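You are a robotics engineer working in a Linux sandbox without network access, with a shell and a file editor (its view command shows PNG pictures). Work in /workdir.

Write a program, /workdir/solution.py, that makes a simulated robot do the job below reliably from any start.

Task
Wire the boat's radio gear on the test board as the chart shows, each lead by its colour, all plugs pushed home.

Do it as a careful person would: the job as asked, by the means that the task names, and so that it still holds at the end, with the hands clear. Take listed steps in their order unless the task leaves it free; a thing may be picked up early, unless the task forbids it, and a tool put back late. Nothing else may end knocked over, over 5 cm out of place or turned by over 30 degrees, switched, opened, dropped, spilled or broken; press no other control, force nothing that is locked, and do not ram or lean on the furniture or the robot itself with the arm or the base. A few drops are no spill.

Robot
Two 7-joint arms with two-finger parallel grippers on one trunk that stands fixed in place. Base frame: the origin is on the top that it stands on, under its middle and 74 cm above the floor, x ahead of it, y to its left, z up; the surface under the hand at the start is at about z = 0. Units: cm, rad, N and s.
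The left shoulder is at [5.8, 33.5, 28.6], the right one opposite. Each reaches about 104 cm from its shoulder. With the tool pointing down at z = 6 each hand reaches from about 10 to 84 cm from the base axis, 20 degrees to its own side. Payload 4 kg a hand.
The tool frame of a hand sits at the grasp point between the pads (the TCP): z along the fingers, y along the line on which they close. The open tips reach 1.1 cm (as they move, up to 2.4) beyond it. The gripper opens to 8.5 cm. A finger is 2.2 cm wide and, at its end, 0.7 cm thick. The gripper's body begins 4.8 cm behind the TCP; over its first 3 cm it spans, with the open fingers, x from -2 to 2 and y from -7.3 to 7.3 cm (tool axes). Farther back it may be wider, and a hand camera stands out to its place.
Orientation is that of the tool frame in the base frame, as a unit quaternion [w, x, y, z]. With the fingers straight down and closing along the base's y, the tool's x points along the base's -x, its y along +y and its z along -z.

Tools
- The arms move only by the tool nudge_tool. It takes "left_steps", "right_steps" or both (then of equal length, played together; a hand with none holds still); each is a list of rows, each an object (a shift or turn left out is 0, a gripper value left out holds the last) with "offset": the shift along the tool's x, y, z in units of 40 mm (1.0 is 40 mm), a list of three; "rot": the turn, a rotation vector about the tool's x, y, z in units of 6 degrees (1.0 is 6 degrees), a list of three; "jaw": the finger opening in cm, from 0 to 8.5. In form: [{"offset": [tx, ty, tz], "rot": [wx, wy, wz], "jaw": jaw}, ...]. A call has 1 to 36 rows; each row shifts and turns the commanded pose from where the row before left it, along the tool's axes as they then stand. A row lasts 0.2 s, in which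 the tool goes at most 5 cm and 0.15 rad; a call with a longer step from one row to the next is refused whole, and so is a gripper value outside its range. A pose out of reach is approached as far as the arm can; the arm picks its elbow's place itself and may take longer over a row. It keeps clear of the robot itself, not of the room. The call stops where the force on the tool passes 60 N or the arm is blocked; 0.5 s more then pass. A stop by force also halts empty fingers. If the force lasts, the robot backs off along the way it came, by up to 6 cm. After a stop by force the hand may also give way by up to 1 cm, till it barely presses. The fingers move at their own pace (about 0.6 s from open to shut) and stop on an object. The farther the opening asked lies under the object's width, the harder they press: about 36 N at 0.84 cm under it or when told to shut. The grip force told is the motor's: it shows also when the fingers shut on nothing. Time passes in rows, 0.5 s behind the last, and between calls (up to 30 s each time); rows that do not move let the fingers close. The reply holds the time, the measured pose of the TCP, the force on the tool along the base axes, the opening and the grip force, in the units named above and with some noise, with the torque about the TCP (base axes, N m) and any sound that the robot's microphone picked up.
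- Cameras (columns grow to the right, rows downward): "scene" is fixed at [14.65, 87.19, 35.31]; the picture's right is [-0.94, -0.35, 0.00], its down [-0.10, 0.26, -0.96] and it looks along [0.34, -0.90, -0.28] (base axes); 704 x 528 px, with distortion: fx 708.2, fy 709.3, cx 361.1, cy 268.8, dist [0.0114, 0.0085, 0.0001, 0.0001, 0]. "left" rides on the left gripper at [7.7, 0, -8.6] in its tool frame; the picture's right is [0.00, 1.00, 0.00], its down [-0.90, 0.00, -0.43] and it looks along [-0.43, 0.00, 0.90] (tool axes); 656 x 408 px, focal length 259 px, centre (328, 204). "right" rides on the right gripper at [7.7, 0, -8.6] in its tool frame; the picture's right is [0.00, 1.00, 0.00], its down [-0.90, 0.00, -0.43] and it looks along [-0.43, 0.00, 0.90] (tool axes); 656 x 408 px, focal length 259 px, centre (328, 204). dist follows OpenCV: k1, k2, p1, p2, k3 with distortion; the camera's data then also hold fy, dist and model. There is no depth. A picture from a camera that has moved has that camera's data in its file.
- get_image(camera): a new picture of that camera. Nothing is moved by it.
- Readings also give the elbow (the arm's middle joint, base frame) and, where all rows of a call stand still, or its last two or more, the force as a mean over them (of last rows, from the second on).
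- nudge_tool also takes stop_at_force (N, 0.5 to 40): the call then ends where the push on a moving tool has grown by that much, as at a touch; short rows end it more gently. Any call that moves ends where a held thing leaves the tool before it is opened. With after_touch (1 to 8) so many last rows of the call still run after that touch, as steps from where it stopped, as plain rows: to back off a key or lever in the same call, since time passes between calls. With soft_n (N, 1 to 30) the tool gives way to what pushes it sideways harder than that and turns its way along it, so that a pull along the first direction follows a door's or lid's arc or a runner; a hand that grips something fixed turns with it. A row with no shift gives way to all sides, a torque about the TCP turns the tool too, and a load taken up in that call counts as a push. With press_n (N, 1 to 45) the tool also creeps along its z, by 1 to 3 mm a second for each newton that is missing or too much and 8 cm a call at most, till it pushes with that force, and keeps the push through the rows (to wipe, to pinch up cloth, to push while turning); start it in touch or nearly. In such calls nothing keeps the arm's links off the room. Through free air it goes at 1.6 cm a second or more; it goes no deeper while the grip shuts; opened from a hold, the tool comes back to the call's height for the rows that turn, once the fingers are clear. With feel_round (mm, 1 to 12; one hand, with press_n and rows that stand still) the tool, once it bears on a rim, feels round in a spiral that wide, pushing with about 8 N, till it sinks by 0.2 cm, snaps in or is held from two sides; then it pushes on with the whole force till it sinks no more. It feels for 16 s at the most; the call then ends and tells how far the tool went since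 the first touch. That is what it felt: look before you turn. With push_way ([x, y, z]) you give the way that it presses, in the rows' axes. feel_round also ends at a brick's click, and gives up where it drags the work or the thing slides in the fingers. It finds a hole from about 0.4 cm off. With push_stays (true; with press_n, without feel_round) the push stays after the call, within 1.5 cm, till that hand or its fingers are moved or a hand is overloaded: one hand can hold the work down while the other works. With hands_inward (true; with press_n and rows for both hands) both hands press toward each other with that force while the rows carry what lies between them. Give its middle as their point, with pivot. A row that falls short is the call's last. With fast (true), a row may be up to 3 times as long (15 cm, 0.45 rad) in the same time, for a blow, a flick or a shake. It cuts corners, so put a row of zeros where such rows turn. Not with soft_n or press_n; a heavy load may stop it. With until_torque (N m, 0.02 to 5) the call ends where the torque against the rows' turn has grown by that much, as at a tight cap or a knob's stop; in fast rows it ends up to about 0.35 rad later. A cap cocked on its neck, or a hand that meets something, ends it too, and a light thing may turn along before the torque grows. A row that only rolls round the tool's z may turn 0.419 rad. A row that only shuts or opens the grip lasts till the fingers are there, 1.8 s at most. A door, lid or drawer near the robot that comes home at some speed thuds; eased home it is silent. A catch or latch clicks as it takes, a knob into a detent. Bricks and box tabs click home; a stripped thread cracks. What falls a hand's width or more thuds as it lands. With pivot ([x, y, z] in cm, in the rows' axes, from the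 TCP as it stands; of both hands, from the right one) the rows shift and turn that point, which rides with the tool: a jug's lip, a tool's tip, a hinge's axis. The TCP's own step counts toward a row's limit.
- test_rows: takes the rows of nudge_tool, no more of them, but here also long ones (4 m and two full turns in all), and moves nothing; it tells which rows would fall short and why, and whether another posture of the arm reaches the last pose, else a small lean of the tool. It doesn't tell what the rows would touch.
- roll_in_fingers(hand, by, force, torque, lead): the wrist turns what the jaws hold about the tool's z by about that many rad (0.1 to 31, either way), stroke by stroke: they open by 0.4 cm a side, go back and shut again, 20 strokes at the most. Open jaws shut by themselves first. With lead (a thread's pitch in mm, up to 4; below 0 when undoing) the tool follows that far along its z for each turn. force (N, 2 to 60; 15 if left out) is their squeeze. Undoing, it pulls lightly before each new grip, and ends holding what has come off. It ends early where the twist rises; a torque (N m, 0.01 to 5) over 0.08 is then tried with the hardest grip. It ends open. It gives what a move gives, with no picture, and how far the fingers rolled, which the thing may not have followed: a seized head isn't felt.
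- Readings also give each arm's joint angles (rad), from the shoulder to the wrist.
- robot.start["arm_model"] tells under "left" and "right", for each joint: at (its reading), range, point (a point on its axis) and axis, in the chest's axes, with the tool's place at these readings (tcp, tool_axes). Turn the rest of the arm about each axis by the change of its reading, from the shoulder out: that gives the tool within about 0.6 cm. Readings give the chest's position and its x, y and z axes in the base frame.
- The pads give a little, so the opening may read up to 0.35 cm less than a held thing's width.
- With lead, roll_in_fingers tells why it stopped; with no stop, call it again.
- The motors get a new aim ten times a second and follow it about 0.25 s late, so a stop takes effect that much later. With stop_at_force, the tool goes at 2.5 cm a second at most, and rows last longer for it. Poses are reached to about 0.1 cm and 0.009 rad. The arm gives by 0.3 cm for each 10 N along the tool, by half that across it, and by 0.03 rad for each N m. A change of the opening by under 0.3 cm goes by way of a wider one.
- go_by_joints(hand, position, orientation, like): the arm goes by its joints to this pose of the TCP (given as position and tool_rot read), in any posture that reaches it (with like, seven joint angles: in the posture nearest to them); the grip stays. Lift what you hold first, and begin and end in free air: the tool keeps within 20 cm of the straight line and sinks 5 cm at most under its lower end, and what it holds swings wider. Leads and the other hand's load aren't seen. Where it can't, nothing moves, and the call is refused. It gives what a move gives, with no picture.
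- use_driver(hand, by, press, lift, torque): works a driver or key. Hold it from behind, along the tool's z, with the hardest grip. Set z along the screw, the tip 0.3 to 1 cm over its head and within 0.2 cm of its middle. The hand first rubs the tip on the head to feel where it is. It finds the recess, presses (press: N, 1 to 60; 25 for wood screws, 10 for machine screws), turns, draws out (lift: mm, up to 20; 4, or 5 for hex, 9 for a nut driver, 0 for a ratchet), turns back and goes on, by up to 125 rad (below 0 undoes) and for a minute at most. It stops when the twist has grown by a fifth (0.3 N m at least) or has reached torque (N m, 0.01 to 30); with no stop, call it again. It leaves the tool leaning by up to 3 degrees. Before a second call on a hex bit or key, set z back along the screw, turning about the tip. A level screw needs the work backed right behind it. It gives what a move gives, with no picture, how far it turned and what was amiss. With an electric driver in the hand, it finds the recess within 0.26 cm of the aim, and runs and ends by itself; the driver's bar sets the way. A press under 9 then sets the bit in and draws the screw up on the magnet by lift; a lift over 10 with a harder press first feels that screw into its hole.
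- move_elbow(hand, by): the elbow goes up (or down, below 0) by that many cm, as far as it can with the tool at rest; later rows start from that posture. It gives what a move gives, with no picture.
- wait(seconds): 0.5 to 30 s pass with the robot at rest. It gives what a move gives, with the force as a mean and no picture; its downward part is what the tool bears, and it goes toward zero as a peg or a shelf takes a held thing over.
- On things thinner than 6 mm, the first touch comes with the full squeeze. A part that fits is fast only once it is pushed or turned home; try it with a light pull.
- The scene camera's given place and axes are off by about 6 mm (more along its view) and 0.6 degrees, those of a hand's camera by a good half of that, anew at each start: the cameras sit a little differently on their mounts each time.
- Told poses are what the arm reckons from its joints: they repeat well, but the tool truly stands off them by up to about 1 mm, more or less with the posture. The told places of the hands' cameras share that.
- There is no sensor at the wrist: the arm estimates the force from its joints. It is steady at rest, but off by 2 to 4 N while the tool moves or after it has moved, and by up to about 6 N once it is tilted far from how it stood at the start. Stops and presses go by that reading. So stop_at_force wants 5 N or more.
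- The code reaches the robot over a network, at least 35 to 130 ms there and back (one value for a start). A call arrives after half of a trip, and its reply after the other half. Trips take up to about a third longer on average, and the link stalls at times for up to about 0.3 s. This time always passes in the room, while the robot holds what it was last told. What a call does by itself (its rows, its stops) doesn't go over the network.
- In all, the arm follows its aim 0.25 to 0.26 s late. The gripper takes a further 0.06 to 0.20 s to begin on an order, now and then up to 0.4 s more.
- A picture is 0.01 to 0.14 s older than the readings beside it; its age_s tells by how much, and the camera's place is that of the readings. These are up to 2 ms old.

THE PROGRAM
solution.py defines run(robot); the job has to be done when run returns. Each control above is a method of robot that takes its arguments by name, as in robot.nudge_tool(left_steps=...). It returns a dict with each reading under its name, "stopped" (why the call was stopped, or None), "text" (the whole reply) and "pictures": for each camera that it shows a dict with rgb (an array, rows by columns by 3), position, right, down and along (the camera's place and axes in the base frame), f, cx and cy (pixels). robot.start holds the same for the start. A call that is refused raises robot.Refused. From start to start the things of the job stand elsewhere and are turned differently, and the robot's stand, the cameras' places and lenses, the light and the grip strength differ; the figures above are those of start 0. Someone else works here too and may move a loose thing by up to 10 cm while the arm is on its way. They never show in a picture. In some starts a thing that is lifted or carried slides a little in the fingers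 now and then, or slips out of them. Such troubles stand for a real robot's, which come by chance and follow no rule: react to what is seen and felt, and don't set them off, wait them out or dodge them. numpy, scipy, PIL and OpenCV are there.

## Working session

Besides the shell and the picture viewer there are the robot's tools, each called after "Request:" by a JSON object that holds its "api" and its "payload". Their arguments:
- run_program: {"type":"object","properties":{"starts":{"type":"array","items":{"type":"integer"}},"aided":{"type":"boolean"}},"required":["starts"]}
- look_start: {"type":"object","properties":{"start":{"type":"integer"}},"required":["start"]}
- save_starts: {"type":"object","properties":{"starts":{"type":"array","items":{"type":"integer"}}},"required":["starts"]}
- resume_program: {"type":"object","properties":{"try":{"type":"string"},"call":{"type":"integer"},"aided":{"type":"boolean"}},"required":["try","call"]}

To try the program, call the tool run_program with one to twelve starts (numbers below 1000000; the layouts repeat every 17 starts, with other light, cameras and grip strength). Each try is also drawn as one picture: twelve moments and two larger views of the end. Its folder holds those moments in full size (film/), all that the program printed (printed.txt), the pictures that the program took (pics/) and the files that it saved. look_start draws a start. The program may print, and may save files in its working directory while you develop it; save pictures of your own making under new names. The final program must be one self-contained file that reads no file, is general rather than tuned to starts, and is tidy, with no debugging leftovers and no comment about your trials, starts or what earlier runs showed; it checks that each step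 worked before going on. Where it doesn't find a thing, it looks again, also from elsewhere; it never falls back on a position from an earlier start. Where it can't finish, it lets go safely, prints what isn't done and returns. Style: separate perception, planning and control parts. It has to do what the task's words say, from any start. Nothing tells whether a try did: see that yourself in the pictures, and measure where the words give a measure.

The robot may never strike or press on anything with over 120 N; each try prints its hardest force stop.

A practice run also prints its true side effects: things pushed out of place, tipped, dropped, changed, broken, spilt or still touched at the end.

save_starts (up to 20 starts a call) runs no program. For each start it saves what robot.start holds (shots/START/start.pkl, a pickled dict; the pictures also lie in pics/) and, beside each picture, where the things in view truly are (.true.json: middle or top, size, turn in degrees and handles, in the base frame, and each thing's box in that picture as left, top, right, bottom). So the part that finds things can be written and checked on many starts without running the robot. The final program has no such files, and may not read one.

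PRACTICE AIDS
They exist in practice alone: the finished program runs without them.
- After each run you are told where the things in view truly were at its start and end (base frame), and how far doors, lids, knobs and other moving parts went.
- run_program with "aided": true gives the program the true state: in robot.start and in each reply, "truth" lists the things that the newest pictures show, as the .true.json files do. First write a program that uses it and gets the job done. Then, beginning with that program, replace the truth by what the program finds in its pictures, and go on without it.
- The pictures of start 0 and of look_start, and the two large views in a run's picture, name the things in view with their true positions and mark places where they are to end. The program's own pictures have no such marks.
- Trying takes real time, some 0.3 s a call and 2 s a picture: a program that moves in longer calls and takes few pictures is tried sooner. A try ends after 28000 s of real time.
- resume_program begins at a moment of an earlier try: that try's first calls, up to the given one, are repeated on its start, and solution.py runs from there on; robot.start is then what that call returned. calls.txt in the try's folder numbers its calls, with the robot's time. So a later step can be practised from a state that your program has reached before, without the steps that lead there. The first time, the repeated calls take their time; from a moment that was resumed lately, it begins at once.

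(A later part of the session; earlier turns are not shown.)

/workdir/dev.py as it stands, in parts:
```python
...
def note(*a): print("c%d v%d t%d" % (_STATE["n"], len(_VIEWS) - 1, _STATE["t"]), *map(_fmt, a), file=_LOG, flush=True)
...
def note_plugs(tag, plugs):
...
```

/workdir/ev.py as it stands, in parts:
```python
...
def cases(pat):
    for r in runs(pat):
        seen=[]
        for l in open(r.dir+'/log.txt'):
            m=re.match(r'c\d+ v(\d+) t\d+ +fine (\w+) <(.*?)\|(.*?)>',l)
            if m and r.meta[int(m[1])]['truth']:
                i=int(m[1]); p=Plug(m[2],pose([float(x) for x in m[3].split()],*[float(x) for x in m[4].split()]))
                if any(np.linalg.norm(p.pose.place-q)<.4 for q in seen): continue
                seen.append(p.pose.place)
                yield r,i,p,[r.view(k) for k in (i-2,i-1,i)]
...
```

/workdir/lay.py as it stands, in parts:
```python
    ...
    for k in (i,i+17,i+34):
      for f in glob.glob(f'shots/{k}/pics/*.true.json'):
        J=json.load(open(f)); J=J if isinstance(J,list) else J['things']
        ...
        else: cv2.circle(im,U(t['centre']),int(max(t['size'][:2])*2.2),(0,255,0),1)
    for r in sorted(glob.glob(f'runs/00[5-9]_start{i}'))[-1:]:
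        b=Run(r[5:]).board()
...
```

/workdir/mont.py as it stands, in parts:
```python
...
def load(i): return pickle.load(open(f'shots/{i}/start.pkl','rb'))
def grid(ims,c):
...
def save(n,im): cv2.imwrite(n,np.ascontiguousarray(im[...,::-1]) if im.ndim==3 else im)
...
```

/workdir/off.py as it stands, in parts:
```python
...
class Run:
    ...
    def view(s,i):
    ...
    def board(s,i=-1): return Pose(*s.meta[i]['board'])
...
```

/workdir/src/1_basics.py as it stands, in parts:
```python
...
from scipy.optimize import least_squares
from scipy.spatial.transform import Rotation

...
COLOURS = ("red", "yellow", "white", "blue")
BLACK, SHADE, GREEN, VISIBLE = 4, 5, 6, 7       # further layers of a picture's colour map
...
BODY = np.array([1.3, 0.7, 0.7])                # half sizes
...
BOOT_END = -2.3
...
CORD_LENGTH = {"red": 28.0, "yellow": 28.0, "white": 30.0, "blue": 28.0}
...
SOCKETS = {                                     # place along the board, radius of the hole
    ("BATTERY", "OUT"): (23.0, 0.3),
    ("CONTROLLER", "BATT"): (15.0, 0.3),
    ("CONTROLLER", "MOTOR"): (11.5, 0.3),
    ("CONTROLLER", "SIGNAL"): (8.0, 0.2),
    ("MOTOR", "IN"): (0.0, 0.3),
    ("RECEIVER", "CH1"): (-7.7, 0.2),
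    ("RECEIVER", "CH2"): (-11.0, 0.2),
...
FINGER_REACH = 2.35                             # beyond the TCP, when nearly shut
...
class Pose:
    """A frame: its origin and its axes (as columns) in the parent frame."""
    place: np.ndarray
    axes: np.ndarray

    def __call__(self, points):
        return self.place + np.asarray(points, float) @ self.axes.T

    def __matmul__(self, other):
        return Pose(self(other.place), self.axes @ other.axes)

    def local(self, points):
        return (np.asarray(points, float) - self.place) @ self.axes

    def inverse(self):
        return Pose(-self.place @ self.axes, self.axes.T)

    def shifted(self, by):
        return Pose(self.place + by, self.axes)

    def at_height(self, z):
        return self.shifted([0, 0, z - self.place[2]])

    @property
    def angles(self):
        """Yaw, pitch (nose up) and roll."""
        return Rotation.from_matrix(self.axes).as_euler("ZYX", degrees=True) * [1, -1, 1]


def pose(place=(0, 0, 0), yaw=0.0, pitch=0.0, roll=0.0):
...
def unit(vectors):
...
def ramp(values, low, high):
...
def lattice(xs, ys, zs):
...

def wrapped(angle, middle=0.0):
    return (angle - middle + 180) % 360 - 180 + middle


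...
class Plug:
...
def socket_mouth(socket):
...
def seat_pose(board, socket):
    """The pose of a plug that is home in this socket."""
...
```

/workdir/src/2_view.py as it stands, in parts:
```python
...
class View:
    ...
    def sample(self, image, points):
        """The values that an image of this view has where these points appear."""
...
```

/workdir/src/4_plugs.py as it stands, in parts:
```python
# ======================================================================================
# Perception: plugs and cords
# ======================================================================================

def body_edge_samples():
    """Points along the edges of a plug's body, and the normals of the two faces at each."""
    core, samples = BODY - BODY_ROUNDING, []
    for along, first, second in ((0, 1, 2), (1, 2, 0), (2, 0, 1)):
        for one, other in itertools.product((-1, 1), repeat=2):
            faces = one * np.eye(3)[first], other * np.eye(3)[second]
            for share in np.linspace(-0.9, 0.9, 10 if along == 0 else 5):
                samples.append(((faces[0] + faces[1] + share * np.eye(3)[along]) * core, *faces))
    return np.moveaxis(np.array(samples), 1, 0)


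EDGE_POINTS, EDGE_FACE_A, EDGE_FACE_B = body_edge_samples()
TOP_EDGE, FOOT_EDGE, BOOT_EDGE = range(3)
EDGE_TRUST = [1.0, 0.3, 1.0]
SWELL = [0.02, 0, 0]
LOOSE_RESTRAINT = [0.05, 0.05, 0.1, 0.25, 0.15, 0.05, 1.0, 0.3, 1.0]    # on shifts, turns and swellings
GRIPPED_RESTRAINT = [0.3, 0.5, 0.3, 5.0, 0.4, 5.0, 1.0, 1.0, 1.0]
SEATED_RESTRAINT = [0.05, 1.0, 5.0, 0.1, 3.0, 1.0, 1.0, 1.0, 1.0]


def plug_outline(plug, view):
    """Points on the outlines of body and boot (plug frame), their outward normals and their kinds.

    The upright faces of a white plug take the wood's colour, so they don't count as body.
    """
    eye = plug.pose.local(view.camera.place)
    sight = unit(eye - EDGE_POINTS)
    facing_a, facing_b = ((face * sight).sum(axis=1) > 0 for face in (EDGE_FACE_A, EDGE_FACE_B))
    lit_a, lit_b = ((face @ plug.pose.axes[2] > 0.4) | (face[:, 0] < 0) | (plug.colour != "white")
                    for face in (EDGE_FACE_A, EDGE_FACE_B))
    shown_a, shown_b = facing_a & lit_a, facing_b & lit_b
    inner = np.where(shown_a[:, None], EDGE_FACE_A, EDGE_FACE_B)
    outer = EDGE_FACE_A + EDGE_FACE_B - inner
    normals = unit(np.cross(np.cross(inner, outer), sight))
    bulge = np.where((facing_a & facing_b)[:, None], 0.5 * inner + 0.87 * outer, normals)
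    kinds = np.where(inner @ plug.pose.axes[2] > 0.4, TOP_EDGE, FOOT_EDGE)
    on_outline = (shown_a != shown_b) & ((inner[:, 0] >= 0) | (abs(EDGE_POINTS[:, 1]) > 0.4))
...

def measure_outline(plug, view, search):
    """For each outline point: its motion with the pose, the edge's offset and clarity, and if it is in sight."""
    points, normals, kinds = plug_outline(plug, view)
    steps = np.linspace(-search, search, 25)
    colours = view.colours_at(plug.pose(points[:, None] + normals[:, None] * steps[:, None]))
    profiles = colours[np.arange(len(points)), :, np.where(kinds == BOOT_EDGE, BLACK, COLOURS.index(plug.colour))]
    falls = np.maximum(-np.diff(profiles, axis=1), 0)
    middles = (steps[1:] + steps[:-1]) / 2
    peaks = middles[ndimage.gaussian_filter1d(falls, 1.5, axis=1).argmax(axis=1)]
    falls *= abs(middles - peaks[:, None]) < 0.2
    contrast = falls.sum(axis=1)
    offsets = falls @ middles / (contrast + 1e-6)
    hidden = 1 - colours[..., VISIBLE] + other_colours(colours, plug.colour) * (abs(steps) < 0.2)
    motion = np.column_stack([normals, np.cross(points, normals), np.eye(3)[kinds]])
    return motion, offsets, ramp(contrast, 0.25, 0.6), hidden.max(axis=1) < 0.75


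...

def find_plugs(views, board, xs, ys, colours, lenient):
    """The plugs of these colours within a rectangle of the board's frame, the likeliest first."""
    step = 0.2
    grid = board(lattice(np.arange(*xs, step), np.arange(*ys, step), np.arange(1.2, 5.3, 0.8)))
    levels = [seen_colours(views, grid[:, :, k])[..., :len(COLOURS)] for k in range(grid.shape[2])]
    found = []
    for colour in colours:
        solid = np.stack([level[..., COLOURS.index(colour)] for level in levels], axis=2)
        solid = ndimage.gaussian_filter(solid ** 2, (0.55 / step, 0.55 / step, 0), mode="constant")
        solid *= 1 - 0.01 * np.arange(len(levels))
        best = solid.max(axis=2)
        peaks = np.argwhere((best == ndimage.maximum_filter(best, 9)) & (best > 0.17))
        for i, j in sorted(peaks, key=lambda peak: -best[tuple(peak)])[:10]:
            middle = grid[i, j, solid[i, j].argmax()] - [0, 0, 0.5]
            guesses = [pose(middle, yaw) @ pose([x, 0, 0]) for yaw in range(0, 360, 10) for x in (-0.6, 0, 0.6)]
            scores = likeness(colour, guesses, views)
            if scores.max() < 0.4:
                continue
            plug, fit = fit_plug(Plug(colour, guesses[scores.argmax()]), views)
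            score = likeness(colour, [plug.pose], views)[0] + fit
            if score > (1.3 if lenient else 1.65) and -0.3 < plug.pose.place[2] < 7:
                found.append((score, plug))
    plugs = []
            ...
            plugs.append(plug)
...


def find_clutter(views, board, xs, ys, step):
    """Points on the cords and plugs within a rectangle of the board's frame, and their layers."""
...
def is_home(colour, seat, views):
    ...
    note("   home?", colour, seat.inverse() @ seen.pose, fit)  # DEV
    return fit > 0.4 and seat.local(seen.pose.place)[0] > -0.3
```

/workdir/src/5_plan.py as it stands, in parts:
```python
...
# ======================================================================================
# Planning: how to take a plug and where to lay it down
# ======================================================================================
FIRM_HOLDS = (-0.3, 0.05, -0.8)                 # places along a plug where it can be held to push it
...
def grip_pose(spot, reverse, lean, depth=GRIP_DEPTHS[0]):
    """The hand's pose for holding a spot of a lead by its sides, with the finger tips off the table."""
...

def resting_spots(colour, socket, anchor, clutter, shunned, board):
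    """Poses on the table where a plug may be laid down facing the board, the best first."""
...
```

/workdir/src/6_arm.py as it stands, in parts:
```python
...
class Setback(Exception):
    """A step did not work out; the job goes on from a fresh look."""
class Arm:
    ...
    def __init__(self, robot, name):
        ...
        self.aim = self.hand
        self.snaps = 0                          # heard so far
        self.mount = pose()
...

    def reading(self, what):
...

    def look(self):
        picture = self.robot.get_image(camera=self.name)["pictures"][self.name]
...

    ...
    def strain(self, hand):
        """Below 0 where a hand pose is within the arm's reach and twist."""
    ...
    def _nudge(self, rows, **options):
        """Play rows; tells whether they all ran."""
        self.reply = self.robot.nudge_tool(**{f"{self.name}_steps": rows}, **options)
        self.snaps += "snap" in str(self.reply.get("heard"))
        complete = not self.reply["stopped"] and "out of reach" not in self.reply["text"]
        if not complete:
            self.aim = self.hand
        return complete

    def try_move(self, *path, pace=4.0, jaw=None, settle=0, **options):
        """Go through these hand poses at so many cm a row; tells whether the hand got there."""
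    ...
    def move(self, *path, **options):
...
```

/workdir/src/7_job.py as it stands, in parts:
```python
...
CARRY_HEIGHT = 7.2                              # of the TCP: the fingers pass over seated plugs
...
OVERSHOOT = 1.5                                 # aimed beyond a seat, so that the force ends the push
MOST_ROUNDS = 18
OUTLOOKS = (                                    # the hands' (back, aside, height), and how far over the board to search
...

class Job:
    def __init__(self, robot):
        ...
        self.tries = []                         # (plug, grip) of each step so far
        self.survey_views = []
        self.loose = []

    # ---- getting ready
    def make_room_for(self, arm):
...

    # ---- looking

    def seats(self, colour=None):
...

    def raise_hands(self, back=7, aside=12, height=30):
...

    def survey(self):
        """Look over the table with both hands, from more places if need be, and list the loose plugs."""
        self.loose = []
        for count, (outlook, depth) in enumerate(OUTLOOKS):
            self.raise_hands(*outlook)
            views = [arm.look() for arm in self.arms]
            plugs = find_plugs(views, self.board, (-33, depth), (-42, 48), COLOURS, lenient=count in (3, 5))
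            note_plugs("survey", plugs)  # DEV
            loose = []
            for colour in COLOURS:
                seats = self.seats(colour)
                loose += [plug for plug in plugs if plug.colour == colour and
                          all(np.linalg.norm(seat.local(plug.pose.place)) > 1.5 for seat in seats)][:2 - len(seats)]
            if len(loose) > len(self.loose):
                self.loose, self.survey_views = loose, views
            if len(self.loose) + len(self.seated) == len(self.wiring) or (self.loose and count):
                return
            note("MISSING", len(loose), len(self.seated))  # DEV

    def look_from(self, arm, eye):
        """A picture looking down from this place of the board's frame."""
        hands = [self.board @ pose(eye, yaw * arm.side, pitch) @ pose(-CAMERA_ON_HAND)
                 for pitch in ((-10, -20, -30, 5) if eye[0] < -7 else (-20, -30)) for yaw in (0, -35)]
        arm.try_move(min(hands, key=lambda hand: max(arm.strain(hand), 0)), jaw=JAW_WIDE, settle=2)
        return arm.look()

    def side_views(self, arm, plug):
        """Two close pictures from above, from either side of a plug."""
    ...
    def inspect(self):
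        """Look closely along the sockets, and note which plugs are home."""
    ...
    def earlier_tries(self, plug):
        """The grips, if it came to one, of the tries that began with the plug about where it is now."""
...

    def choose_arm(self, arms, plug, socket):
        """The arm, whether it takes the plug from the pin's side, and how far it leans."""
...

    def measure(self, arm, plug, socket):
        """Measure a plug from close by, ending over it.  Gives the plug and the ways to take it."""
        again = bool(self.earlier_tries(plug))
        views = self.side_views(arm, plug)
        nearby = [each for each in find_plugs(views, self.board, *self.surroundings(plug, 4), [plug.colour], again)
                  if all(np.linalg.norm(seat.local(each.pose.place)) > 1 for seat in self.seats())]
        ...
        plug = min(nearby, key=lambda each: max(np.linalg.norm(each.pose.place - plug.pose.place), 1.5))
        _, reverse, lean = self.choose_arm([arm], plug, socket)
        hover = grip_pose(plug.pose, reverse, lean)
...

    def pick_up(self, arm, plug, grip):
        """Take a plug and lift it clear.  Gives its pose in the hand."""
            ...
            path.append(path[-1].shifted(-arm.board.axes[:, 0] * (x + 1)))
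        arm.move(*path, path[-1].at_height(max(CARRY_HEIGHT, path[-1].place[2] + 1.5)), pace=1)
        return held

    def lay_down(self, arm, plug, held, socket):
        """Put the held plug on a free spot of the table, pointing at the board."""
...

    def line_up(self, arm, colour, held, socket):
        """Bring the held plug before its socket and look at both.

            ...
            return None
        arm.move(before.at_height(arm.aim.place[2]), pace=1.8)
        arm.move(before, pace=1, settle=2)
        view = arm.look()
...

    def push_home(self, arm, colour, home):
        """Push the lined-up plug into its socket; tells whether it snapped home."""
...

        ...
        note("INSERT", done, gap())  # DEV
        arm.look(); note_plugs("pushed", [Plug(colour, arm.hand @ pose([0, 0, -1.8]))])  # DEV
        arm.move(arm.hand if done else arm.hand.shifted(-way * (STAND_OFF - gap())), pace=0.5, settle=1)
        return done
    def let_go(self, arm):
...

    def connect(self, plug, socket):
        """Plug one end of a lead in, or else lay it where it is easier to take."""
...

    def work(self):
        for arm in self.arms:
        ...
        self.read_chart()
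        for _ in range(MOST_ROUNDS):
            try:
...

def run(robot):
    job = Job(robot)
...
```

View /workdir/v/a.png

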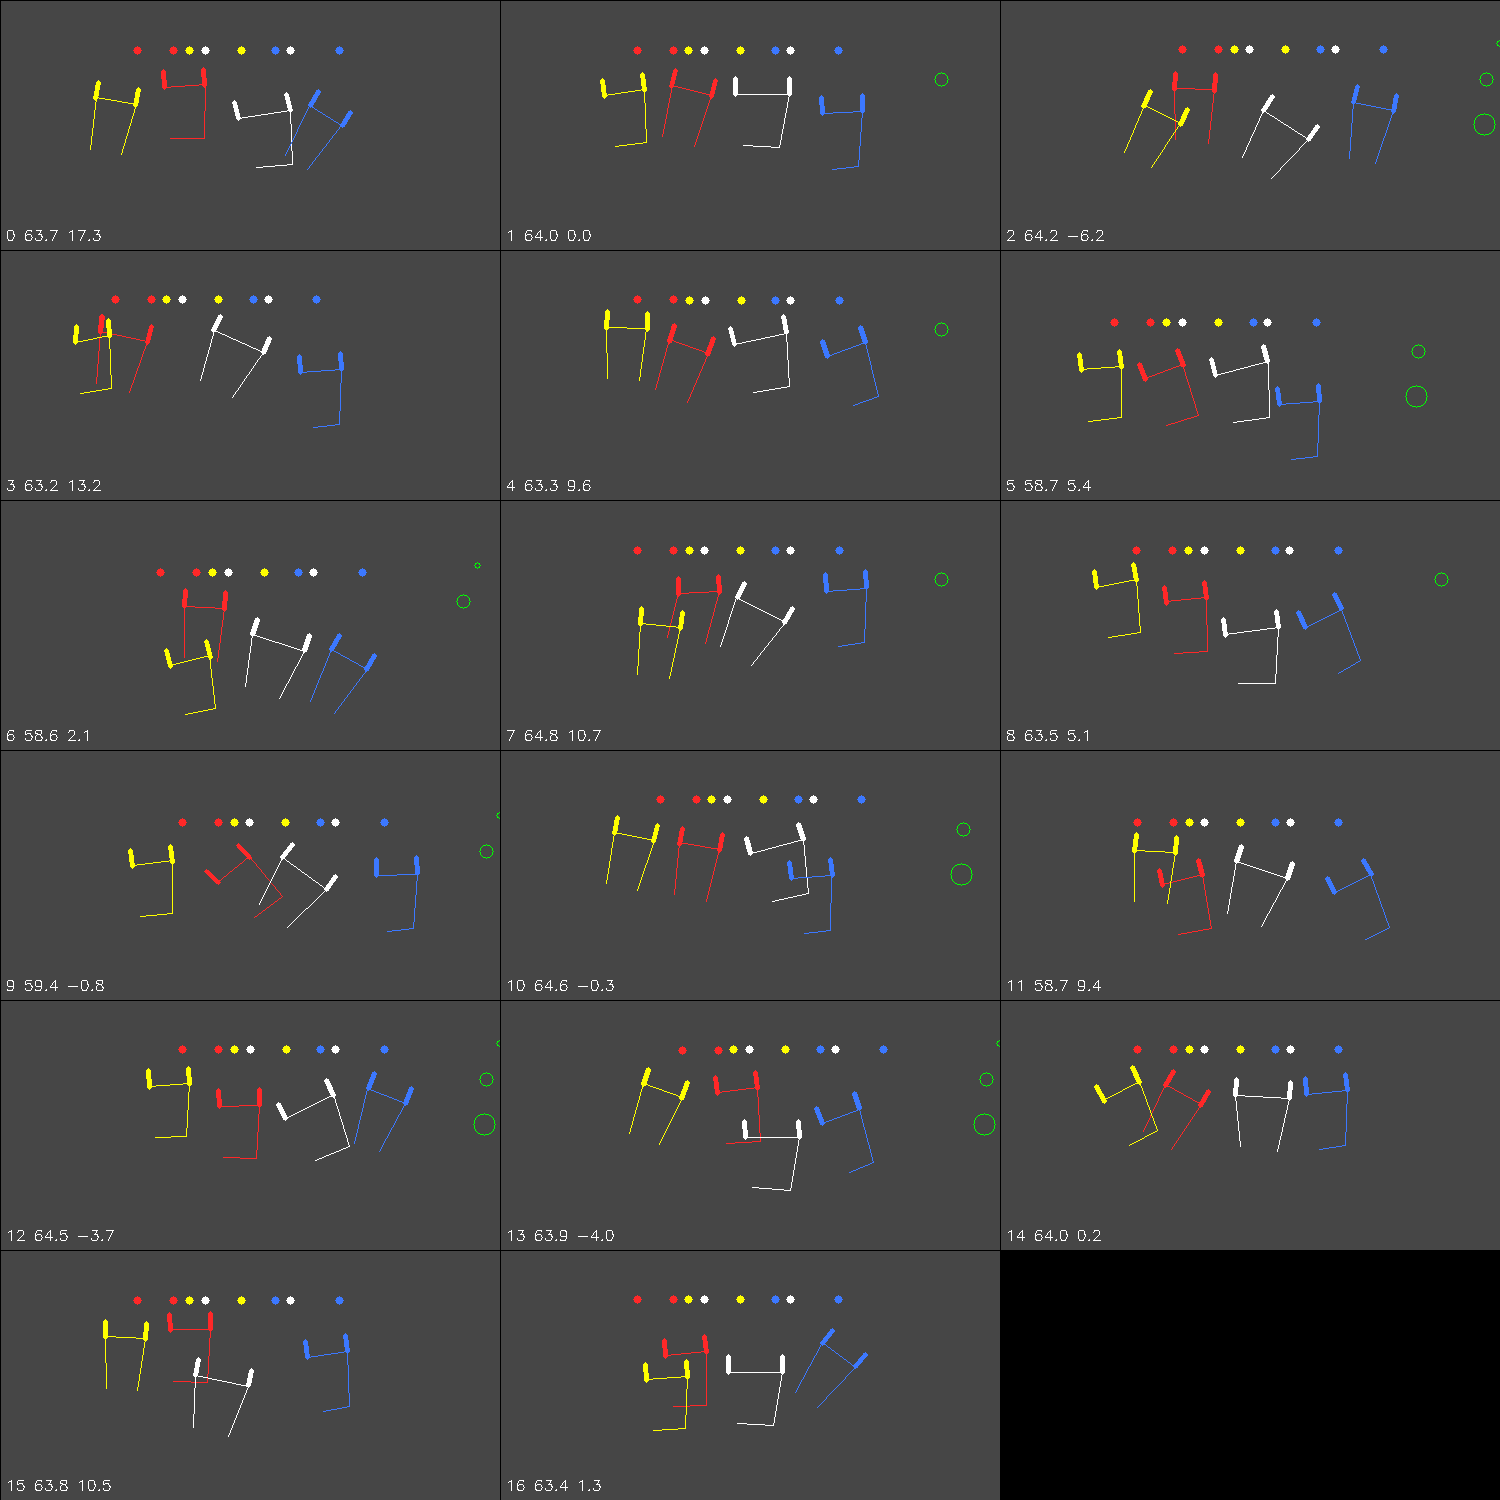

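```bash
cd /workdir && cat > top.py <<'E'
"""top-down mosaics of each survey: python3 top.py run [run..]  (run:from:to)"""
from ev import *
ims=[]
for a in sys.argv[1:]:
    name,*rg=a.split(':'); r=Run(name); b=r.board(); S=[]
    for l in open(r.dir+'/log.txt'):
        m=re.match(r'c\d+ v(\d+) t\d+ (STEP|PARK|FINAL)',l)
        if m: S.append(int(m[1]))
    if rg: S=S[int(rg[0]):int(rg[1])]
    for iv in S:
        g=b(lattice(np.arange(3,-32,-.16),np.arange(44,-36,-.16),[.8]))[:,:,0]
        L,R=r.view(iv-1),r.view(iv)
        im=np.where((b.local(g)[...,1]>2)[...,None],L.sample(L.rgb,g),R.sample(R.rgb,g)).astype(np.uint8)
        cv2.putText(im,'%s v%d'%(name[4:],iv),(3,212),0,.45,(255,255,255)); ims.append(im)
save('v/a.png',grid(ims,3))
E
python3 top.py 009_start25 009_start16:0:7 009_start23:1:7
```

```text
(no output)
```

View /workdir/v/a.png

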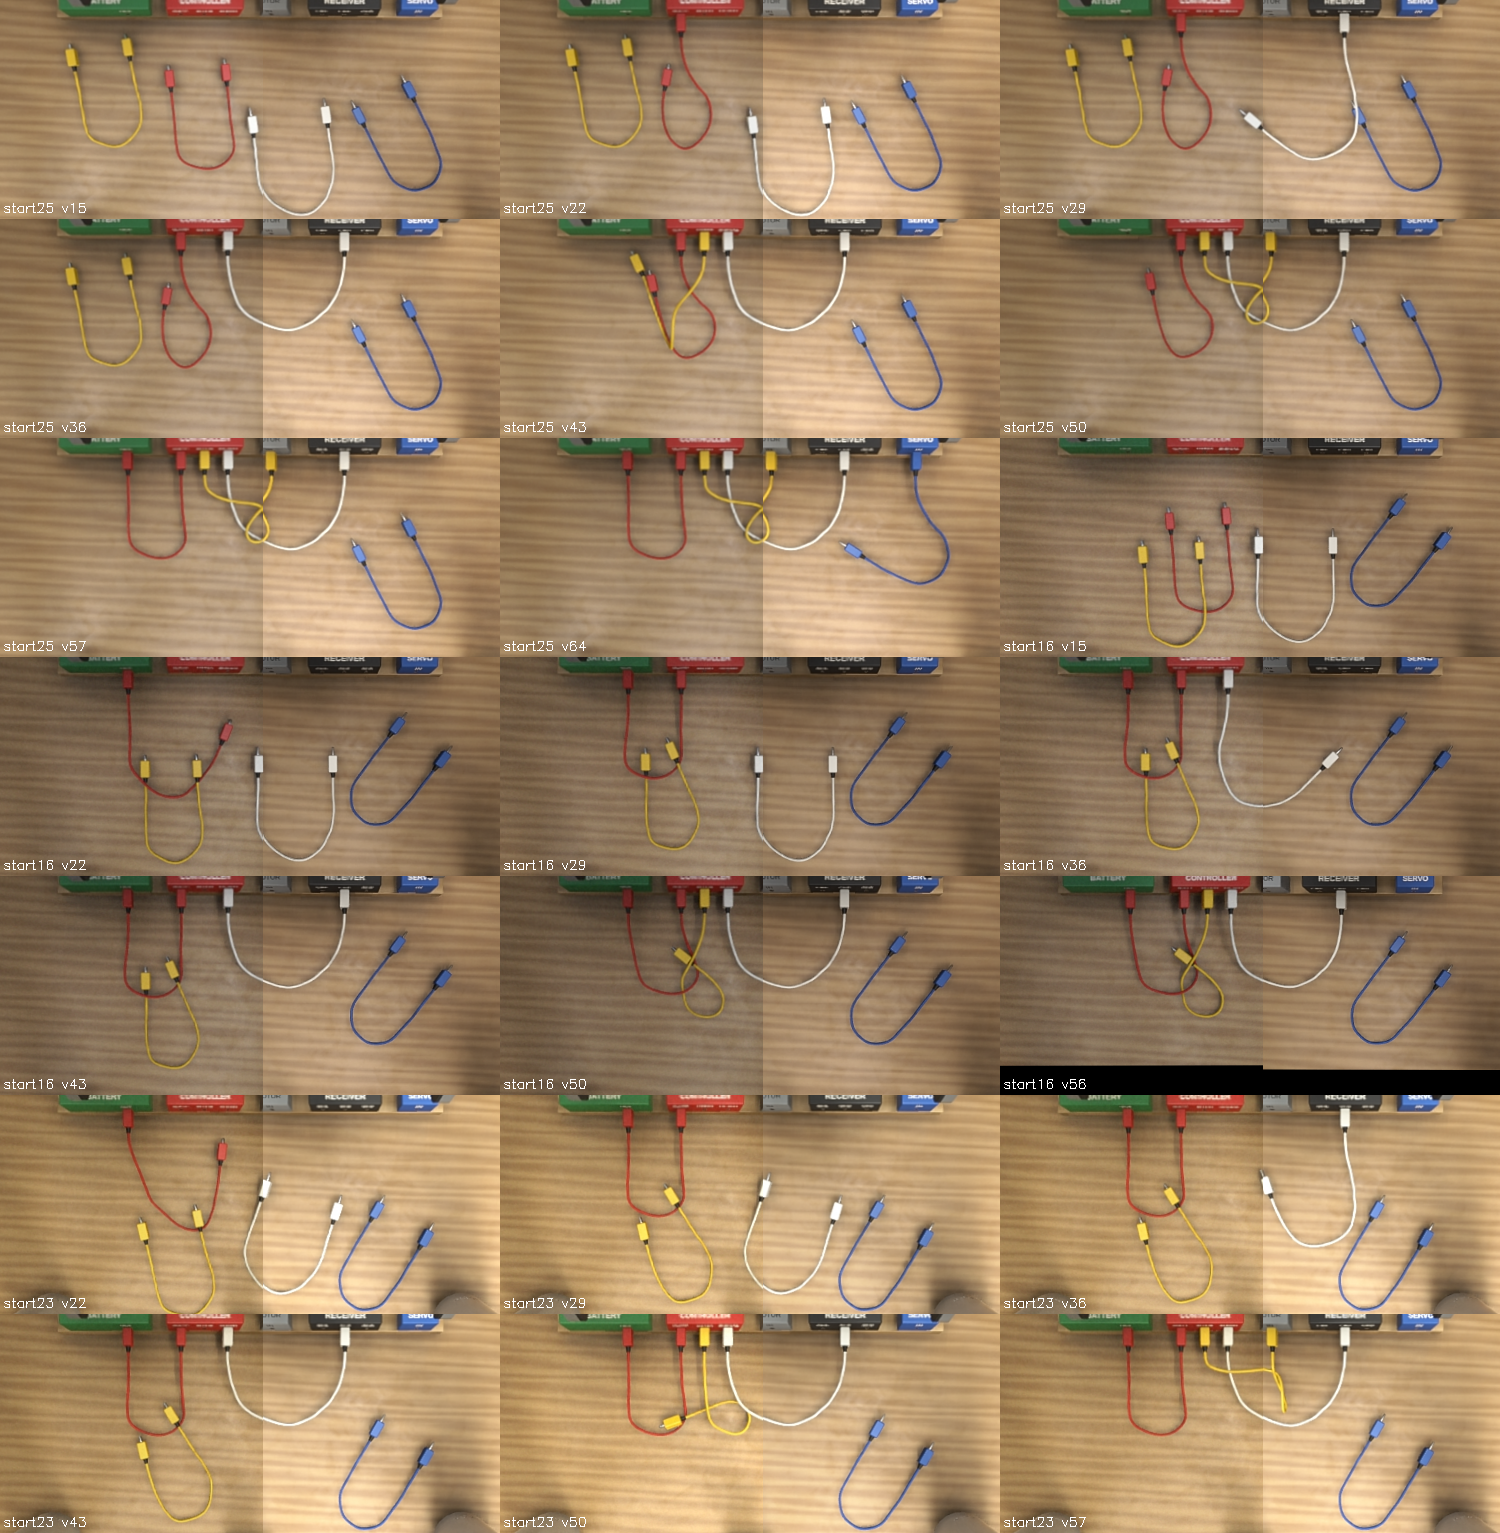

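```bash
cd /workdir && python3 - <<'E'
import re,glob,numpy as np
R=[]
for f in sorted(glob.glob('runs/009*/log.txt')):
    for l in open(f):
        m=re.search(r'home\? (\w+) <(\S+) (\S+) (\S+)\|(\S+) (\S+) (\S+)> (\S+)',l)
        if m:
            v=[float(x) for x in m.groups()[1:]]; R.append((m[1],v))
            if v[0]<-.11 or abs(v[3])>3.5 or v[6]<.6: print(f[5:-8],m[1],v)
for c in 'red yellow white blue'.split():
    A=np.array([v for k,v in R if k==c and v[0]>-.25 and v[6]>.4]); print(c,len(A),A.mean(0).round(2),A.std(0).round(2))
E
grep -n "pop\|left the tool" runs/009_start1[348]/moves.txt | cut -c1-130; sed -n '190,200p' runs/009_start18/moves.txt | cut -c1-100
```

```text
009_start13 yellow [-0.17, 0.09, -0.01, -3.1, -0.0, -5.4, 0.91]
009_start14 yellow [-0.15, 0.11, 0.0, -2.9, -0.3, -0.1, 0.96]
009_start14 white [-0.15, -0.02, -0.01, -0.8, 0.7, 3.0, 0.84]
009_start14 red [0.0, 0.0, 0.0, 0.0, -0.0, 0.0, 0.0]
009_start14 white [0.0, 0.0, 0.0, 0.0, -0.0, 0.0, 0.0]
009_start14 yellow [-0.14, 0.07, -0.0, -2.6, -0.4, 0.9, 0.87]
009_start14 white [-0.17, 0.01, -0.01, -0.9, -0.2, 1.6, 0.93]
009_start14 white [0.0, 0.0, 0.0, 0.0, -0.0, 0.0, 0.0]
009_start15 yellow [-0.01, 0.14, -0.01, -5.0, -0.1, -3.1, 0.86]
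009_start18 red [0.02, -0.3, -0.04, 9.5, -0.1, 7.8, 0.72]
009_start18 white [-0.07, 0.07, -0.01, -4.8, 0.2, -0.4, 0.95]
red 19 [ 0.06 -0.01 -0.    1.05 -0.28  1.17  0.89] [0.04 0.07 0.01 2.12 0.23 3.11 0.09]
yellow 20 [ 0.    0.03  0.   -0.19 -0.2  -1.46  0.95] [0.09 0.05 0.   1.94 0.09 3.5  0.03]
white 18 [-0.03 -0.01 -0.   -0.24 -0.06  1.51  0.9 ] [0.05 0.03 0.01 1.4  0.29 2.95 0.04]
blue 20 [ 0.000e+00 -3.000e-02  1.000e-02 -6.100e-01  1.100e-01 -1.089e+01
  9.400e-01] [0.03 0.02 0.01 0.59 0.12 7.11 0.06]
runs/009_start13/moves.txt:96:141 217.8 nudge r <38.84 15.70 7.26|0.5 -1.1 0.0> F [0.2, 1.1, 0.9] 0.0 27.5 J [0.61 1.03 -0.77 1.23
runs/009_start14/moves.txt:145:216 341.6 nudge l <39.19 17.17 7.25|-7.4 -4.5 -0.4> F [0.7, 0.7, 1.1] 0.0 21.6 J [-0.14 0.73 -0.83 
runs/009_start14/moves.txt:228:340 545.8 nudge l <22.35 16.42 7.18|-12.1 0.9 0.2> F [16.8, 0.3, -2.3] 0.33 26.6 J [-0.08 0.82 -1.3
runs/009_start14/moves.txt:229:341 547.8 nudge l <19.85 7.08 7.11|12.7 9.9 -3.8> F [7.5, 3.8, -0.2] 0.33 26.6 J [0.46 0.72 -1.13 2
runs/009_start18/moves.txt:116:170 261.7 nudge r <38.79 17.28 7.29|-7.6 1.5 -0.4> F [1.2, -0.6, 1.6] 0.0 23.0 J [0.84 0.94 -0.35 1
```

```bash
cd /workdir && cp -r src src_009 && python3 - <<'E'
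s=open('src/5_plan.py').read()
grip=s[s.index('# ======================================================================================\n# Planning: how to take'):s.index('def resting_spots')]
grip=grip.replace('how to take a plug and where to lay it down','how to take a plug')
new='''# ======================================================================================
# Planning: which plug next, and where to
# ======================================================================================

def loop_clearance(places, sockets, length):
    """How far places of the board's frame are outside the loop that a lead makes between its sockets."""
    one, other = (SOCKETS[socket][0] for socket in sockets)
    radius = abs(one - other) / 2
    legs = BODY[0] - BOOT_END + 1 + (length - np.pi * radius) / 2
    return np.hypot(np.minimum(places[..., 0] + legs, 0), places[..., 1] - (one + other) / 2) - radius


def enclosure(left, right, place):
    """How much a place is within the U of a loose lead that has its plugs at the other two."""
    return (ramp(left[..., 1] - place[1], -4, -2) * ramp(place[1] - right[..., 1], -4, -2)
            * ramp(np.maximum(left[..., 0], right[..., 0]) - place[0], -5, -3)
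            * ramp(place[0] - (left[..., 0] + right[..., 0]) / 2, -18, -14))


class Layout:
    """The leads as seen from above in the board's frame, and the next move that keeps them untangled.

    A plug that is lifted out of another lead's loop links the two cords.  So the leads are wired
    one after the other, and plugs that lie where an earlier lead's loop will be are first laid aside.
    """

    TANGLE = 4.0                                # the cost of a likely tangle
    MOVE = 0.5                                  # the cost of laying a plug aside

    def __init__(self, board, wiring, seated, loose, clutter, spots, history):
        self.board, self.seated, self.spots, self.history = board, frozenset(seated), spots, history
        self.sockets, self.ends, self.spot_costs = {}, {}, {}
        points, layers = clutter
        for index, colour in enumerate(COLOURS):
            self.sockets[colour] = [socket for socket in SOCKETS if wiring.get(socket) == colour]
            plugs = sorted((plug for plug in loose if plug.colour == colour),
                           key=lambda plug: board.local(plug.pose([BOOT_END, 0, 0]))[1])
            for socket in self.sockets[colour]:
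                if socket in seated or plugs:
                    self.ends[socket] = Plug(colour, seat_pose(board, socket)) if socket in seated else plugs.pop()
            others = board.local(points[(layers != index) & (layers != BLACK)])
            shunned = [self.place(plug) for plug in history if plug.colour == colour]
            self.spot_costs[colour] = (2 * ramp(nearest(spots - [0.5, 0], others), 4.5, 1) + 0.02 * abs(spots[:, 0] + 7)
                                       + 0.5 * ramp(nearest(spots, shunned), 3, 1))

    def place(self, plug):
        return self.board.local(plug.pose.place)[:2]

    def loose_ends(self, colour):
        return [socket for socket in self.sockets[colour] if socket in self.ends and socket not in self.seated]

    def end_places(self, colour):
        """Where a lead's left and right plugs are, or None unless both are known."""
        if all(socket in self.ends for socket in self.sockets[colour]):
            return [self.place(self.ends[socket]) for socket in self.sockets[colour]]
        return None

    def reluctance(self, plug):
        """The cost of going for a plug that has given trouble, or may lie under another loose lead."""
        earlier = [self.place(each) for each in self.history if each.colour == plug.colour]
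        failures = sum(np.linalg.norm(place - self.place(plug)) < 2 for place in earlier)
        around = [self.end_places(colour) for colour in COLOURS if colour != plug.colour and len(self.loose_ends(colour)) == 2]
        return (0.8 * max(0, failures - 1) + 0.4 * max(0, len(earlier) - 5)
                + 0.3 * sum(enclosure(*ends, self.place(plug)) for ends in around))

    def awkwardness(self, colour, left, right):
        """How much a lead with its plugs at these places is crossed, stretched or laid over other plugs."""
        cost = ramp(left[..., 1] - right[..., 1], 7.5, 2)
        cost = cost + ramp(np.linalg.norm(left - right, axis=-1) / CORD_LENGTH[colour], 0.6, 1.0)
        return cost + sum(enclosure(left, right, self.place(self.ends[socket]))
                          for other in COLOURS if other != colour for socket in self.loose_ends(other))

    def clearance(self, places, colours):
        return np.min([loop_clearance(places, self.sockets[colour], CORD_LENGTH[colour]) for colour in colours], axis=0)

    def leading_move(self, colour, goals):
        """Of the goals for a lead's ends, the (socket, goal) to begin with: the one that spreads the ends."""
        def spread(socket):
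            outward = 1 if socket == self.sockets[colour][0] else -1
            plug = self.ends[socket]
            return outward * (goals[socket][1] - self.place(plug)[1]) - 10 * self.reluctance(plug)

        socket = max(goals, key=spread)
        return socket, goals[socket]

    def make_way(self, colour, earlier):
        """The cost of keeping a lead out of these other leads' loops, and the spots for the ends that must move."""
        loose = self.loose_ends(colour)
        blocked = [ramp(self.clearance(self.place(self.ends[socket]), earlier), 3.4, 2.2) for socket in loose]
        if len(loose) < 2 or not any(blocked):
            return self.TANGLE * sum(blocked), {}
        places, costs = [], []
        for socket, share in zip(loose, blocked):
            here = self.place(self.ends[socket])
            cost = self.MOVE + self.reluctance(self.ends[socket]) + self.spot_costs[colour]
            cost += 0.03 * np.linalg.norm(self.spots - here, axis=1)
            cost += self.TANGLE * ramp(self.clearance(self.spots, earlier), 5, 3)
            places.append(np.vstack([here, self.spots]))
            costs.append(np.concatenate([[self.TANGLE * share], cost]))
        left, right = places[0][:, None], places[1][None]
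        tangle = self.awkwardness(colour, left, right) + (self.clearance((left + right) / 2, earlier) < 0)
        tangle[0, 0] = 0
        total = costs[0][:, None] + costs[1][None] + self.TANGLE * tangle
        choice = np.unravel_index(total.argmin(), total.shape)
        return total.min(), {socket: self.spots[k - 1] for socket, k in zip(loose, choice) if k}

    def next_step(self):
        """The plug to move, the pose that it is to get, and its socket unless it is only laid aside."""
        make_way = functools.cache(self.make_way)
        options = []
        for order in itertools.permutations(colour for colour in COLOURS if self.loose_ends(colour)):
            first = order[0]
            ways = {colour: make_way(colour, frozenset(order[:k])) for k, colour in enumerate(order) if k}
            in_the_way = [colour for colour in ways if ways[colour][1] and make_way(colour, frozenset([first]))[1]]
            if in_the_way:
                socket, spot = self.leading_move(in_the_way[0], ways[in_the_way[0]][1])
                step = self.ends[socket], self.board @ pose([*spot, BODY[2]]), None
            else:
                socket, _ = self.leading_move(first, {each: socket_mouth(each) for each in self.loose_ends(first)})
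                step = self.ends[socket], seat_pose(self.board, socket), socket
            begun = any(each in self.seated for each in self.sockets[first])
            cost = sum(cost for cost, _ in ways.values()) + self.reluctance(step[0])
            options.append((cost - 0.4 * begun + (self.end_places(first) is None), step))
            SCORES[step] = order, options[-1][0], {c: [g.tolist() for g in w[1].values()] for c, w in ways.items() if w[1]}  # DEV
        note("order", *SCORES[min(options, key=lambda option: option[0])[1]])  # DEV
        return min(options, key=lambda option: option[0])[1]

    def resting_spots(self, plug, near):
        """Poses in which a plug that was taken up may be laid down near a place, the best first."""
        cost = self.spot_costs[plug.colour] + 0.12 * np.linalg.norm(self.spots - self.board.local(near)[:2], axis=1)
        if self.end_places(plug.colour):
            ends = [self.spots if self.ends[socket] is plug else self.place(self.ends[socket])
                    for socket in self.sockets[plug.colour]]
            cost += 2 * self.awkwardness(plug.colour, *ends)
        return [self.board @ pose([*self.spots[k], BODY[2]]) for k in np.argsort(cost)]


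'''
open('src/5_plan.py','w').write(new+grip)

s=open('src/1_basics.py').read()
s=s.replace('''def wrapped(''','''def nearest(places, points):
    """For each place, the distance as seen from above to the nearest of some points."""
    if not len(points):
        return np.full(len(places), np.inf)
    return KDTree(np.asarray(points)[:, :2]).query(places)[0]


def wrapped(''').replace("from scipy.spatial.transform","from scipy.spatial import KDTree\nfrom scipy.spatial.transform")
open('src/1_basics.py','w').write(s)

s=open('src/4_plugs.py').read()
s=s.replace("colours, lenient):","colours, least_score):").replace("score > (1.3 if lenient else 1.65)","score > least_score").replace("[0] > -0.3\n","[0] > -0.22\n")
s=s.replace("if scores.max() < 0.4:","if scores.max() < min(0.4, least_score - 0.9):")
open('src/4_plugs.py','w').write(s)

s=open('src/6_arm.py').read()
s=s.replace("self.snaps = 0                          # heard so far","self.snaps = self.pops = 0              # of plugs going home and coming out, as heard so far")
s=s.replace('''        self.reply = self.robot.nudge_tool(**{f"{self.name}_steps": rows}, **options)
''','''        try:
            self.reply = self.robot.nudge_tool(**{f"{self.name}_steps": rows}, **options)
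        except self.robot.Refused as refusal:
            self.aim = self.hand
            raise Setback(f"a move was refused ({refusal})") from refusal
''').replace('''        complete = not self''','''        self.pops += "pop" in str(self.reply.get("heard"))
        complete = not self''')
open('src/6_arm.py','w').write(s)

s=open('src/7_job.py').read()
def rep(a,b):
    global s
    assert s.count(a)==1,(a,s.count(a))
    s=s.replace(a,b)
def between(a,b,new):
    global s
    i=s.index(a); j=s.index(b,i); s=s[:i]+new+s[j:]
between("MOST_ROUNDS = 18","class Job",'''CORD_PULL = 12                                  # the most that a carried plug's cord may resist
MOST_ROUNDS = 36
CLEAR_FIND, FAIR_FIND, FAINT_FIND = 1.65, 1.3, 1.0      # the least scores of a plug in the pictures
OUTLOOKS = (                                    # the hands' (back, aside, height), how far over the board to search
    ((7, 12, 30), -0.3, CLEAR_FIND), ((4, 24, 28), -0.3, CLEAR_FIND), ((11, 14, 33), -0.3, FAIR_FIND),
    ((1, 15, 27), -0.3, FAIR_FIND), ((-1, 12, 33), 8.0, FAIR_FIND), ((5, 26, 34), -0.3, FAIR_FIND),
    ((7, 11, 25), -0.3, FAINT_FIND), ((3, 19, 26), -0.3, FAINT_FIND))


''')
rep('''        self.survey_views = []
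        self.loose = []
''','''        self.spots = None                       # places of the board's frame where a plug can be laid
''')
rep('''    # ---- looking
''','''    def find_spots(self):
        spots = lattice(np.arange(-23, -4.9, 1.5), np.arange(-30, 45, 1.5), [BODY[2]]).reshape(-1, 3)
        hands = [grip_pose(self.board @ pose(spot), False, 0) for spot in spots]
        self.spots = spots[[min(arm.strain(hand) for arm in self.arms) < -1 for hand in hands], :2]

    # ---- looking
''')
between("    def survey(self):","    def look_from",'''    def survey(self):
        """Look over the table with both hands, from more places if need be.

        Gives the layout, or None if no loose plug is seen.
        """
        best, best_views = [], None
        for count, (outlook, depth, least_score) in enumerate(OUTLOOKS):
            self.raise_hands(*outlook)
            views = [arm.look() for arm in self.arms]
            plugs = find_plugs(views, self.board, (-33, depth), (-42, 52), COLOURS, least_score)
            note_plugs("survey", plugs)  # DEV
            loose = []
            for colour in COLOURS:
                seats = self.seats(colour)
                loose += [plug for plug in plugs if plug.colour == colour and
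                          all(np.linalg.norm(seat.local(plug.pose.place)) > 1.5 for seat in seats)][:2 - len(seats)]
            if len(loose) > len(best):
                best, best_views = loose, views
            if len(best) + len(self.seated) == len(self.wiring) or (best and count >= 2):
                break
            note("MISSING", len(loose), len(self.seated))  # DEV
        if not best:
            return None
        clutter = find_clutter(best_views, self.board, (-28, -1), (-35, 50), 0.3)
        return Layout(self.board, self.wiring, self.seated, best, clutter, self.spots, [plug for plug, _ in self.tries])

''')
between("    def choose_arm","    def measure",'''    def choose_arm(self, arms, plug, goal):
        """The arm, whether it takes the plug from the pin's side, and how far it leans."""
        options = []
        for arm, reverse, lean in itertools.product(arms, (False, True), (0, 12, -15, -25, -35)):
            at_plug, at_goal = (arm.strain(grip_pose(spot @ pose([FIRM_HOLDS[0], 0, 0]), reverse, lean))
                                for spot in (plug.pose, goal))
            direct = not reverse and lean >= 0 and at_goal < 0
            cost = max(at_plug, at_goal) / 2 if direct else 50 + at_plug / 2
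            options.append((cost + 20 * reverse + abs(lean) + 100 * max(at_plug, 0), arm, reverse, lean))
        return min(options, key=lambda option: option[0])[1:]

''')
rep("def measure(self, arm, plug, socket):","def measure(self, arm, plug, goal):")
rep('''        again = bool(self.earlier_tries(plug))
''','''        again = len(self.earlier_tries(plug))
        least_score = (CLEAR_FIND, FAIR_FIND, FAINT_FIND)[min(again, 2)]
''')
rep("[plug.colour], again)","[plug.colour], least_score)")
rep("self.choose_arm([arm], plug, socket)","self.choose_arm([arm], plug, goal)")
rep('''        arm.move(*path, path[-1].at_height(max(CARRY_HEIGHT, path[-1].place[2] + 1.5)), pace=1)
        return held
''','''        self.carry(arm, *path, path[-1].at_height(max(CARRY_HEIGHT, path[-1].place[2] + 1.5)))
        return held

    def carry(self, arm, *path):
        """Move the held plug along a path, and ease off if its cord is caught."""
        if not arm.try_move(*path, pace=1, stop_at_force=CORD_PULL):
            raise Setback("the plug could not be carried on")
''')
between("    def lay_down","    def line_up",'''    def lay_down(self, arm, held, spots):
        """Put the held plug on the first of these spots that the arm reaches."""
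        hand = min((spot @ held.inverse() for spot in spots), key=lambda each: max(arm.strain(each), 0))
        hand = hand.at_height(max(hand.place[2], FINGER_REACH + 0.15) + 0.1)
        note("LAY", hand @ held)  # DEV
        height = max(CARRY_HEIGHT, arm.aim.place[2])
        self.carry(arm, arm.aim.at_height(height), hand.at_height(height))
        arm.try_move(hand, pace=0.5, stop_at_force=7)

''')
rep("        arm.move(before.at_height(arm.aim.place[2]), pace=1.8)\n","        self.carry(arm, before.at_height(arm.aim.place[2]))\n")
between("    def connect","    def work",'''    def move_plug(self, layout, plug, goal, socket):
        """Take a plug to its goal: a socket or a spot on the table.  Failing that, lay it where it is easier to take."""
        arm, grip = self.choose_arm(self.arms, plug, goal)[0], None
        note("STEP", plug.colour, plug.pose, socket or ("PARK", "%d/%d" % tuple(goal.place[:2])), arm.name, *self.choose_arm(self.arms, plug, goal)[1:])  # DEV
        try:
            self.make_room_for(arm)
            measured, options = self.measure(arm, plug, goal)
            grip = self.choose_grip(arm, plug, options)
            held = self.pick_up(arm, measured, grip)
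            home = self.line_up(arm, plug.colour, held, socket) if socket and grip.firm else None
            if home and self.push_home(arm, plug.colour, home):
                self.seated.add(socket)
            elif socket:
                here = (arm.hand @ held).place
                toward = goal([-7, 0, 0]) - here
                self.lay_down(arm, held, layout.resting_spots(plug, here + unit(toward) * min(np.linalg.norm(toward), 8)))
            else:
                self.lay_down(arm, held, [goal] + layout.resting_spots(plug, goal.place))
        except Setback:
            if grip and arm.holding:
                arm.try_move(grip.hand.at_height(arm.aim.place[2]), pace=1, stop_at_force=CORD_PULL)
                arm.try_move(arm.aim.at_height(grip.hand.place[2]), pace=0.5, stop_at_force=7)
            raise
        finally:
            self.tries.append((plug, grip))
            self.let_go(arm)

    # ---- the whole job

''')
rep('''    def pick_up(''','''    def choose_grip(self, arm, plug, options):
        """The cheapest grip, counting against those that were tried in vain or strain the arm."""
        if not options:
            raise Setback("there is no room for the fingers")
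        tried = np.array([grip.along for grip in self.earlier_tries(plug) if grip])
        costs = [cost + 0.6 * np.sum(abs(tried - grip.along) < 0.7) + max(arm.strain(grip.hand), 0) for cost, grip in options]
        return options[np.argmin(costs)][1]

    def pick_up(''')
between("        for _ in range(MOST_ROUNDS):","def run(",'''        self.find_spots()
        pops = 0
        for _ in range(MOST_ROUNDS):
            try:
                layout = self.survey()
                if layout:
                    self.move_plug(layout, *layout.next_step())
            except Setback as setback:
                note("SETBACK", setback)  # DEV
                print(f"Trying again: {setback}.")
            if not layout or len(self.seated) == len(self.wiring) or sum(arm.pops for arm in self.arms) > pops:
                pops = sum(arm.pops for arm in self.arms)
                self.inspect()
                if len(self.seated) == len(self.wiring):
                    break
        self.raise_hands()
        [arm.look() for arm in self.arms]; note("FINAL")  # DEV


''')
rep('''        arm.look(); note_plugs("pushed", [Plug(colour, arm.hand @ pose([0, 0, -1.8]))])  # DEV
''','')
open('src/7_job.py','w').write(s)
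s=open('src/6_arm.py').read()
rep('''    def look(self):''','''    @property
    def holding(self):
        return self.reading("grasp_force") > 3 and self.reading("grip_width") > 0.1

    def look(self):''')
open('src/6_arm.py','w').write(s)
E
python3 build.py
cat > simplan.py <<'E'
"""plan offline from the first survey of each run"""
from ev import *
import time
W={('BATTERY','OUT'):'red',('CONTROLLER','BATT'):'red',('CONTROLLER','MOTOR'):'yellow',('MOTOR','IN'):'yellow',('CONTROLLER','SIGNAL'):'white',('RECEIVER','CH2'):'white',('RECEIVER','CH1'):'blue',('SERVO','IN'):'blue'}
off.note=lambda *a:None
class Rb:
    start=load(0)
for i in range(17):
    T={}
    for k in (i,i+17,i+34):
      for f in glob.glob(f'shots/{k}/pics/*.true.json'):
        J=json.load(open(f)); J=J if isinstance(J,list) else J['things']
        for t in J:
            if t['name'].endswith('plug') and not any(u['name']==t['name'] and np.linalg.norm(np.subtract(u['centre'],t['centre']))<1 for u in T.values()): T[len(T)]=t
    r=Run(sorted(glob.glob(f'runs/00[5-9]_start{i}'))[-1][5:]); b=r.board(); b=pose(b.place*[1,1,0],b.angles[0])
    job=Job(Rb); job.board=b; job.find_spots()
    loose=[Plug(t['name'].split()[0],pose(t['centre'],t['yaw']+90)) for t in T.values()]; seated=set(); hist=[]; out=[]; t0=time.time()
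    while loose and len(out)<16:
        P=np.vstack([p.pose(lattice(np.arange(-13,2,.5),[0],[0]).reshape(-1,3)) for p in loose+[Plug(W[s],seat_pose(b,s)) for s in seated]]); L=np.repeat([COLOURS.index(c) for c in [p.colour for p in loose]+[W[s] for s in seated]],30)
        lay=Layout(b,W,seated,loose,(P,L),job.spots,hist); p,g,s=lay.next_step(); hist=hist+[p]; loose.remove(p)
        a=job.choose_arm(job.arms,p,g)
        if s: seated.add(s); out.append('%s%d'%(p.colour[0].upper(),SOCKETS[s][0]))
        else: loose.append(Plug(p.colour,g)); out.append('[%s %d,%d>%d,%d %s%d]'%(p.colour[0],*lay.place(p),*b.local(g.place)[:2],a[0].name[0],a[2]))
    print(i,len(T),*out,'%.1fs'%(time.time()-t0))
E
python3 simplan.py
```

```text
1344 lines
0 8 [y -10,23>-19,23 r0] R23 R15 W8 W-11 Y0 Y11 B-7 B-21 1.4s
1 8 [y -6,21>-21,20 r0] R23 R15 W8 W-11 Y0 Y11 B-7 B-21 1.4s
2 8 W-11 W8 B-7 B-21 Y0 Y11 R15 R23 0.7s
3 8 W8 W-11 B-7 B-21 Y0 Y11 R15 R23 0.6s
4 8 [r -9,6>-21,7 r0] W8 W-11 Y0 Y11 R23 R15 B-7 B-21 1.1s
5 8 [r -7,8>-20,9 r0] W8 W-11 Y0 Y11 R23 R15 B-7 B-21 0.9s
6 8 [y -18,21>-19,24 r0] R23 R15 W8 W-11 Y0 Y11 B-7 B-21 1.3s
7 8 [y -14,22>-9,28 r0] [y -15,13>-21,18 r0] R23 R15 W8 W-11 Y0 Y11 B-7 B-21 1.8s
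8 8 [r -8,7>-20,9 r0] W8 W-11 Y0 Y11 R23 R15 B-7 B-21 1.1s
9 8 [y -6,25>-16,26 r0] R23 R15 W8 W-11 Y0 Y11 B-7 B-21 1.3s
10 8 [r -9,9>-20,9 r0] [b -15,-5>-18,-5 l0] W8 W-11 Y0 Y11 R23 R15 B-21 B-7 2.0s
11 8 [r -9,9>-20,9 r0] W8 W-11 Y0 Y11 R23 R15 B-7 B-21 1.0s
12 8 [r -10,5>-21,5 l0] W8 W-11 Y0 Y11 R23 R15 B-7 B-21 1.2s
13 8 [y -5,30>-6,36 l0] [y -8,22>-7,28 r0] R23 R15 B-21 B-7 W-11 W8 Y0 Y11 2.5s
14 8 [y -5,23>-21,22 r0] R23 R15 W8 W-11 Y0 Y11 B-7 B-21 1.3s
15 8 [y -6,21>-21,22 r0] R23 R15 W-11 W8 Y0 Y11 B-7 B-21 1.1s
16 8 [y -15,21>-20,24 r0] R23 R15 W8 W-11 Y0 Y11 B-7 B-21 1.6s
```

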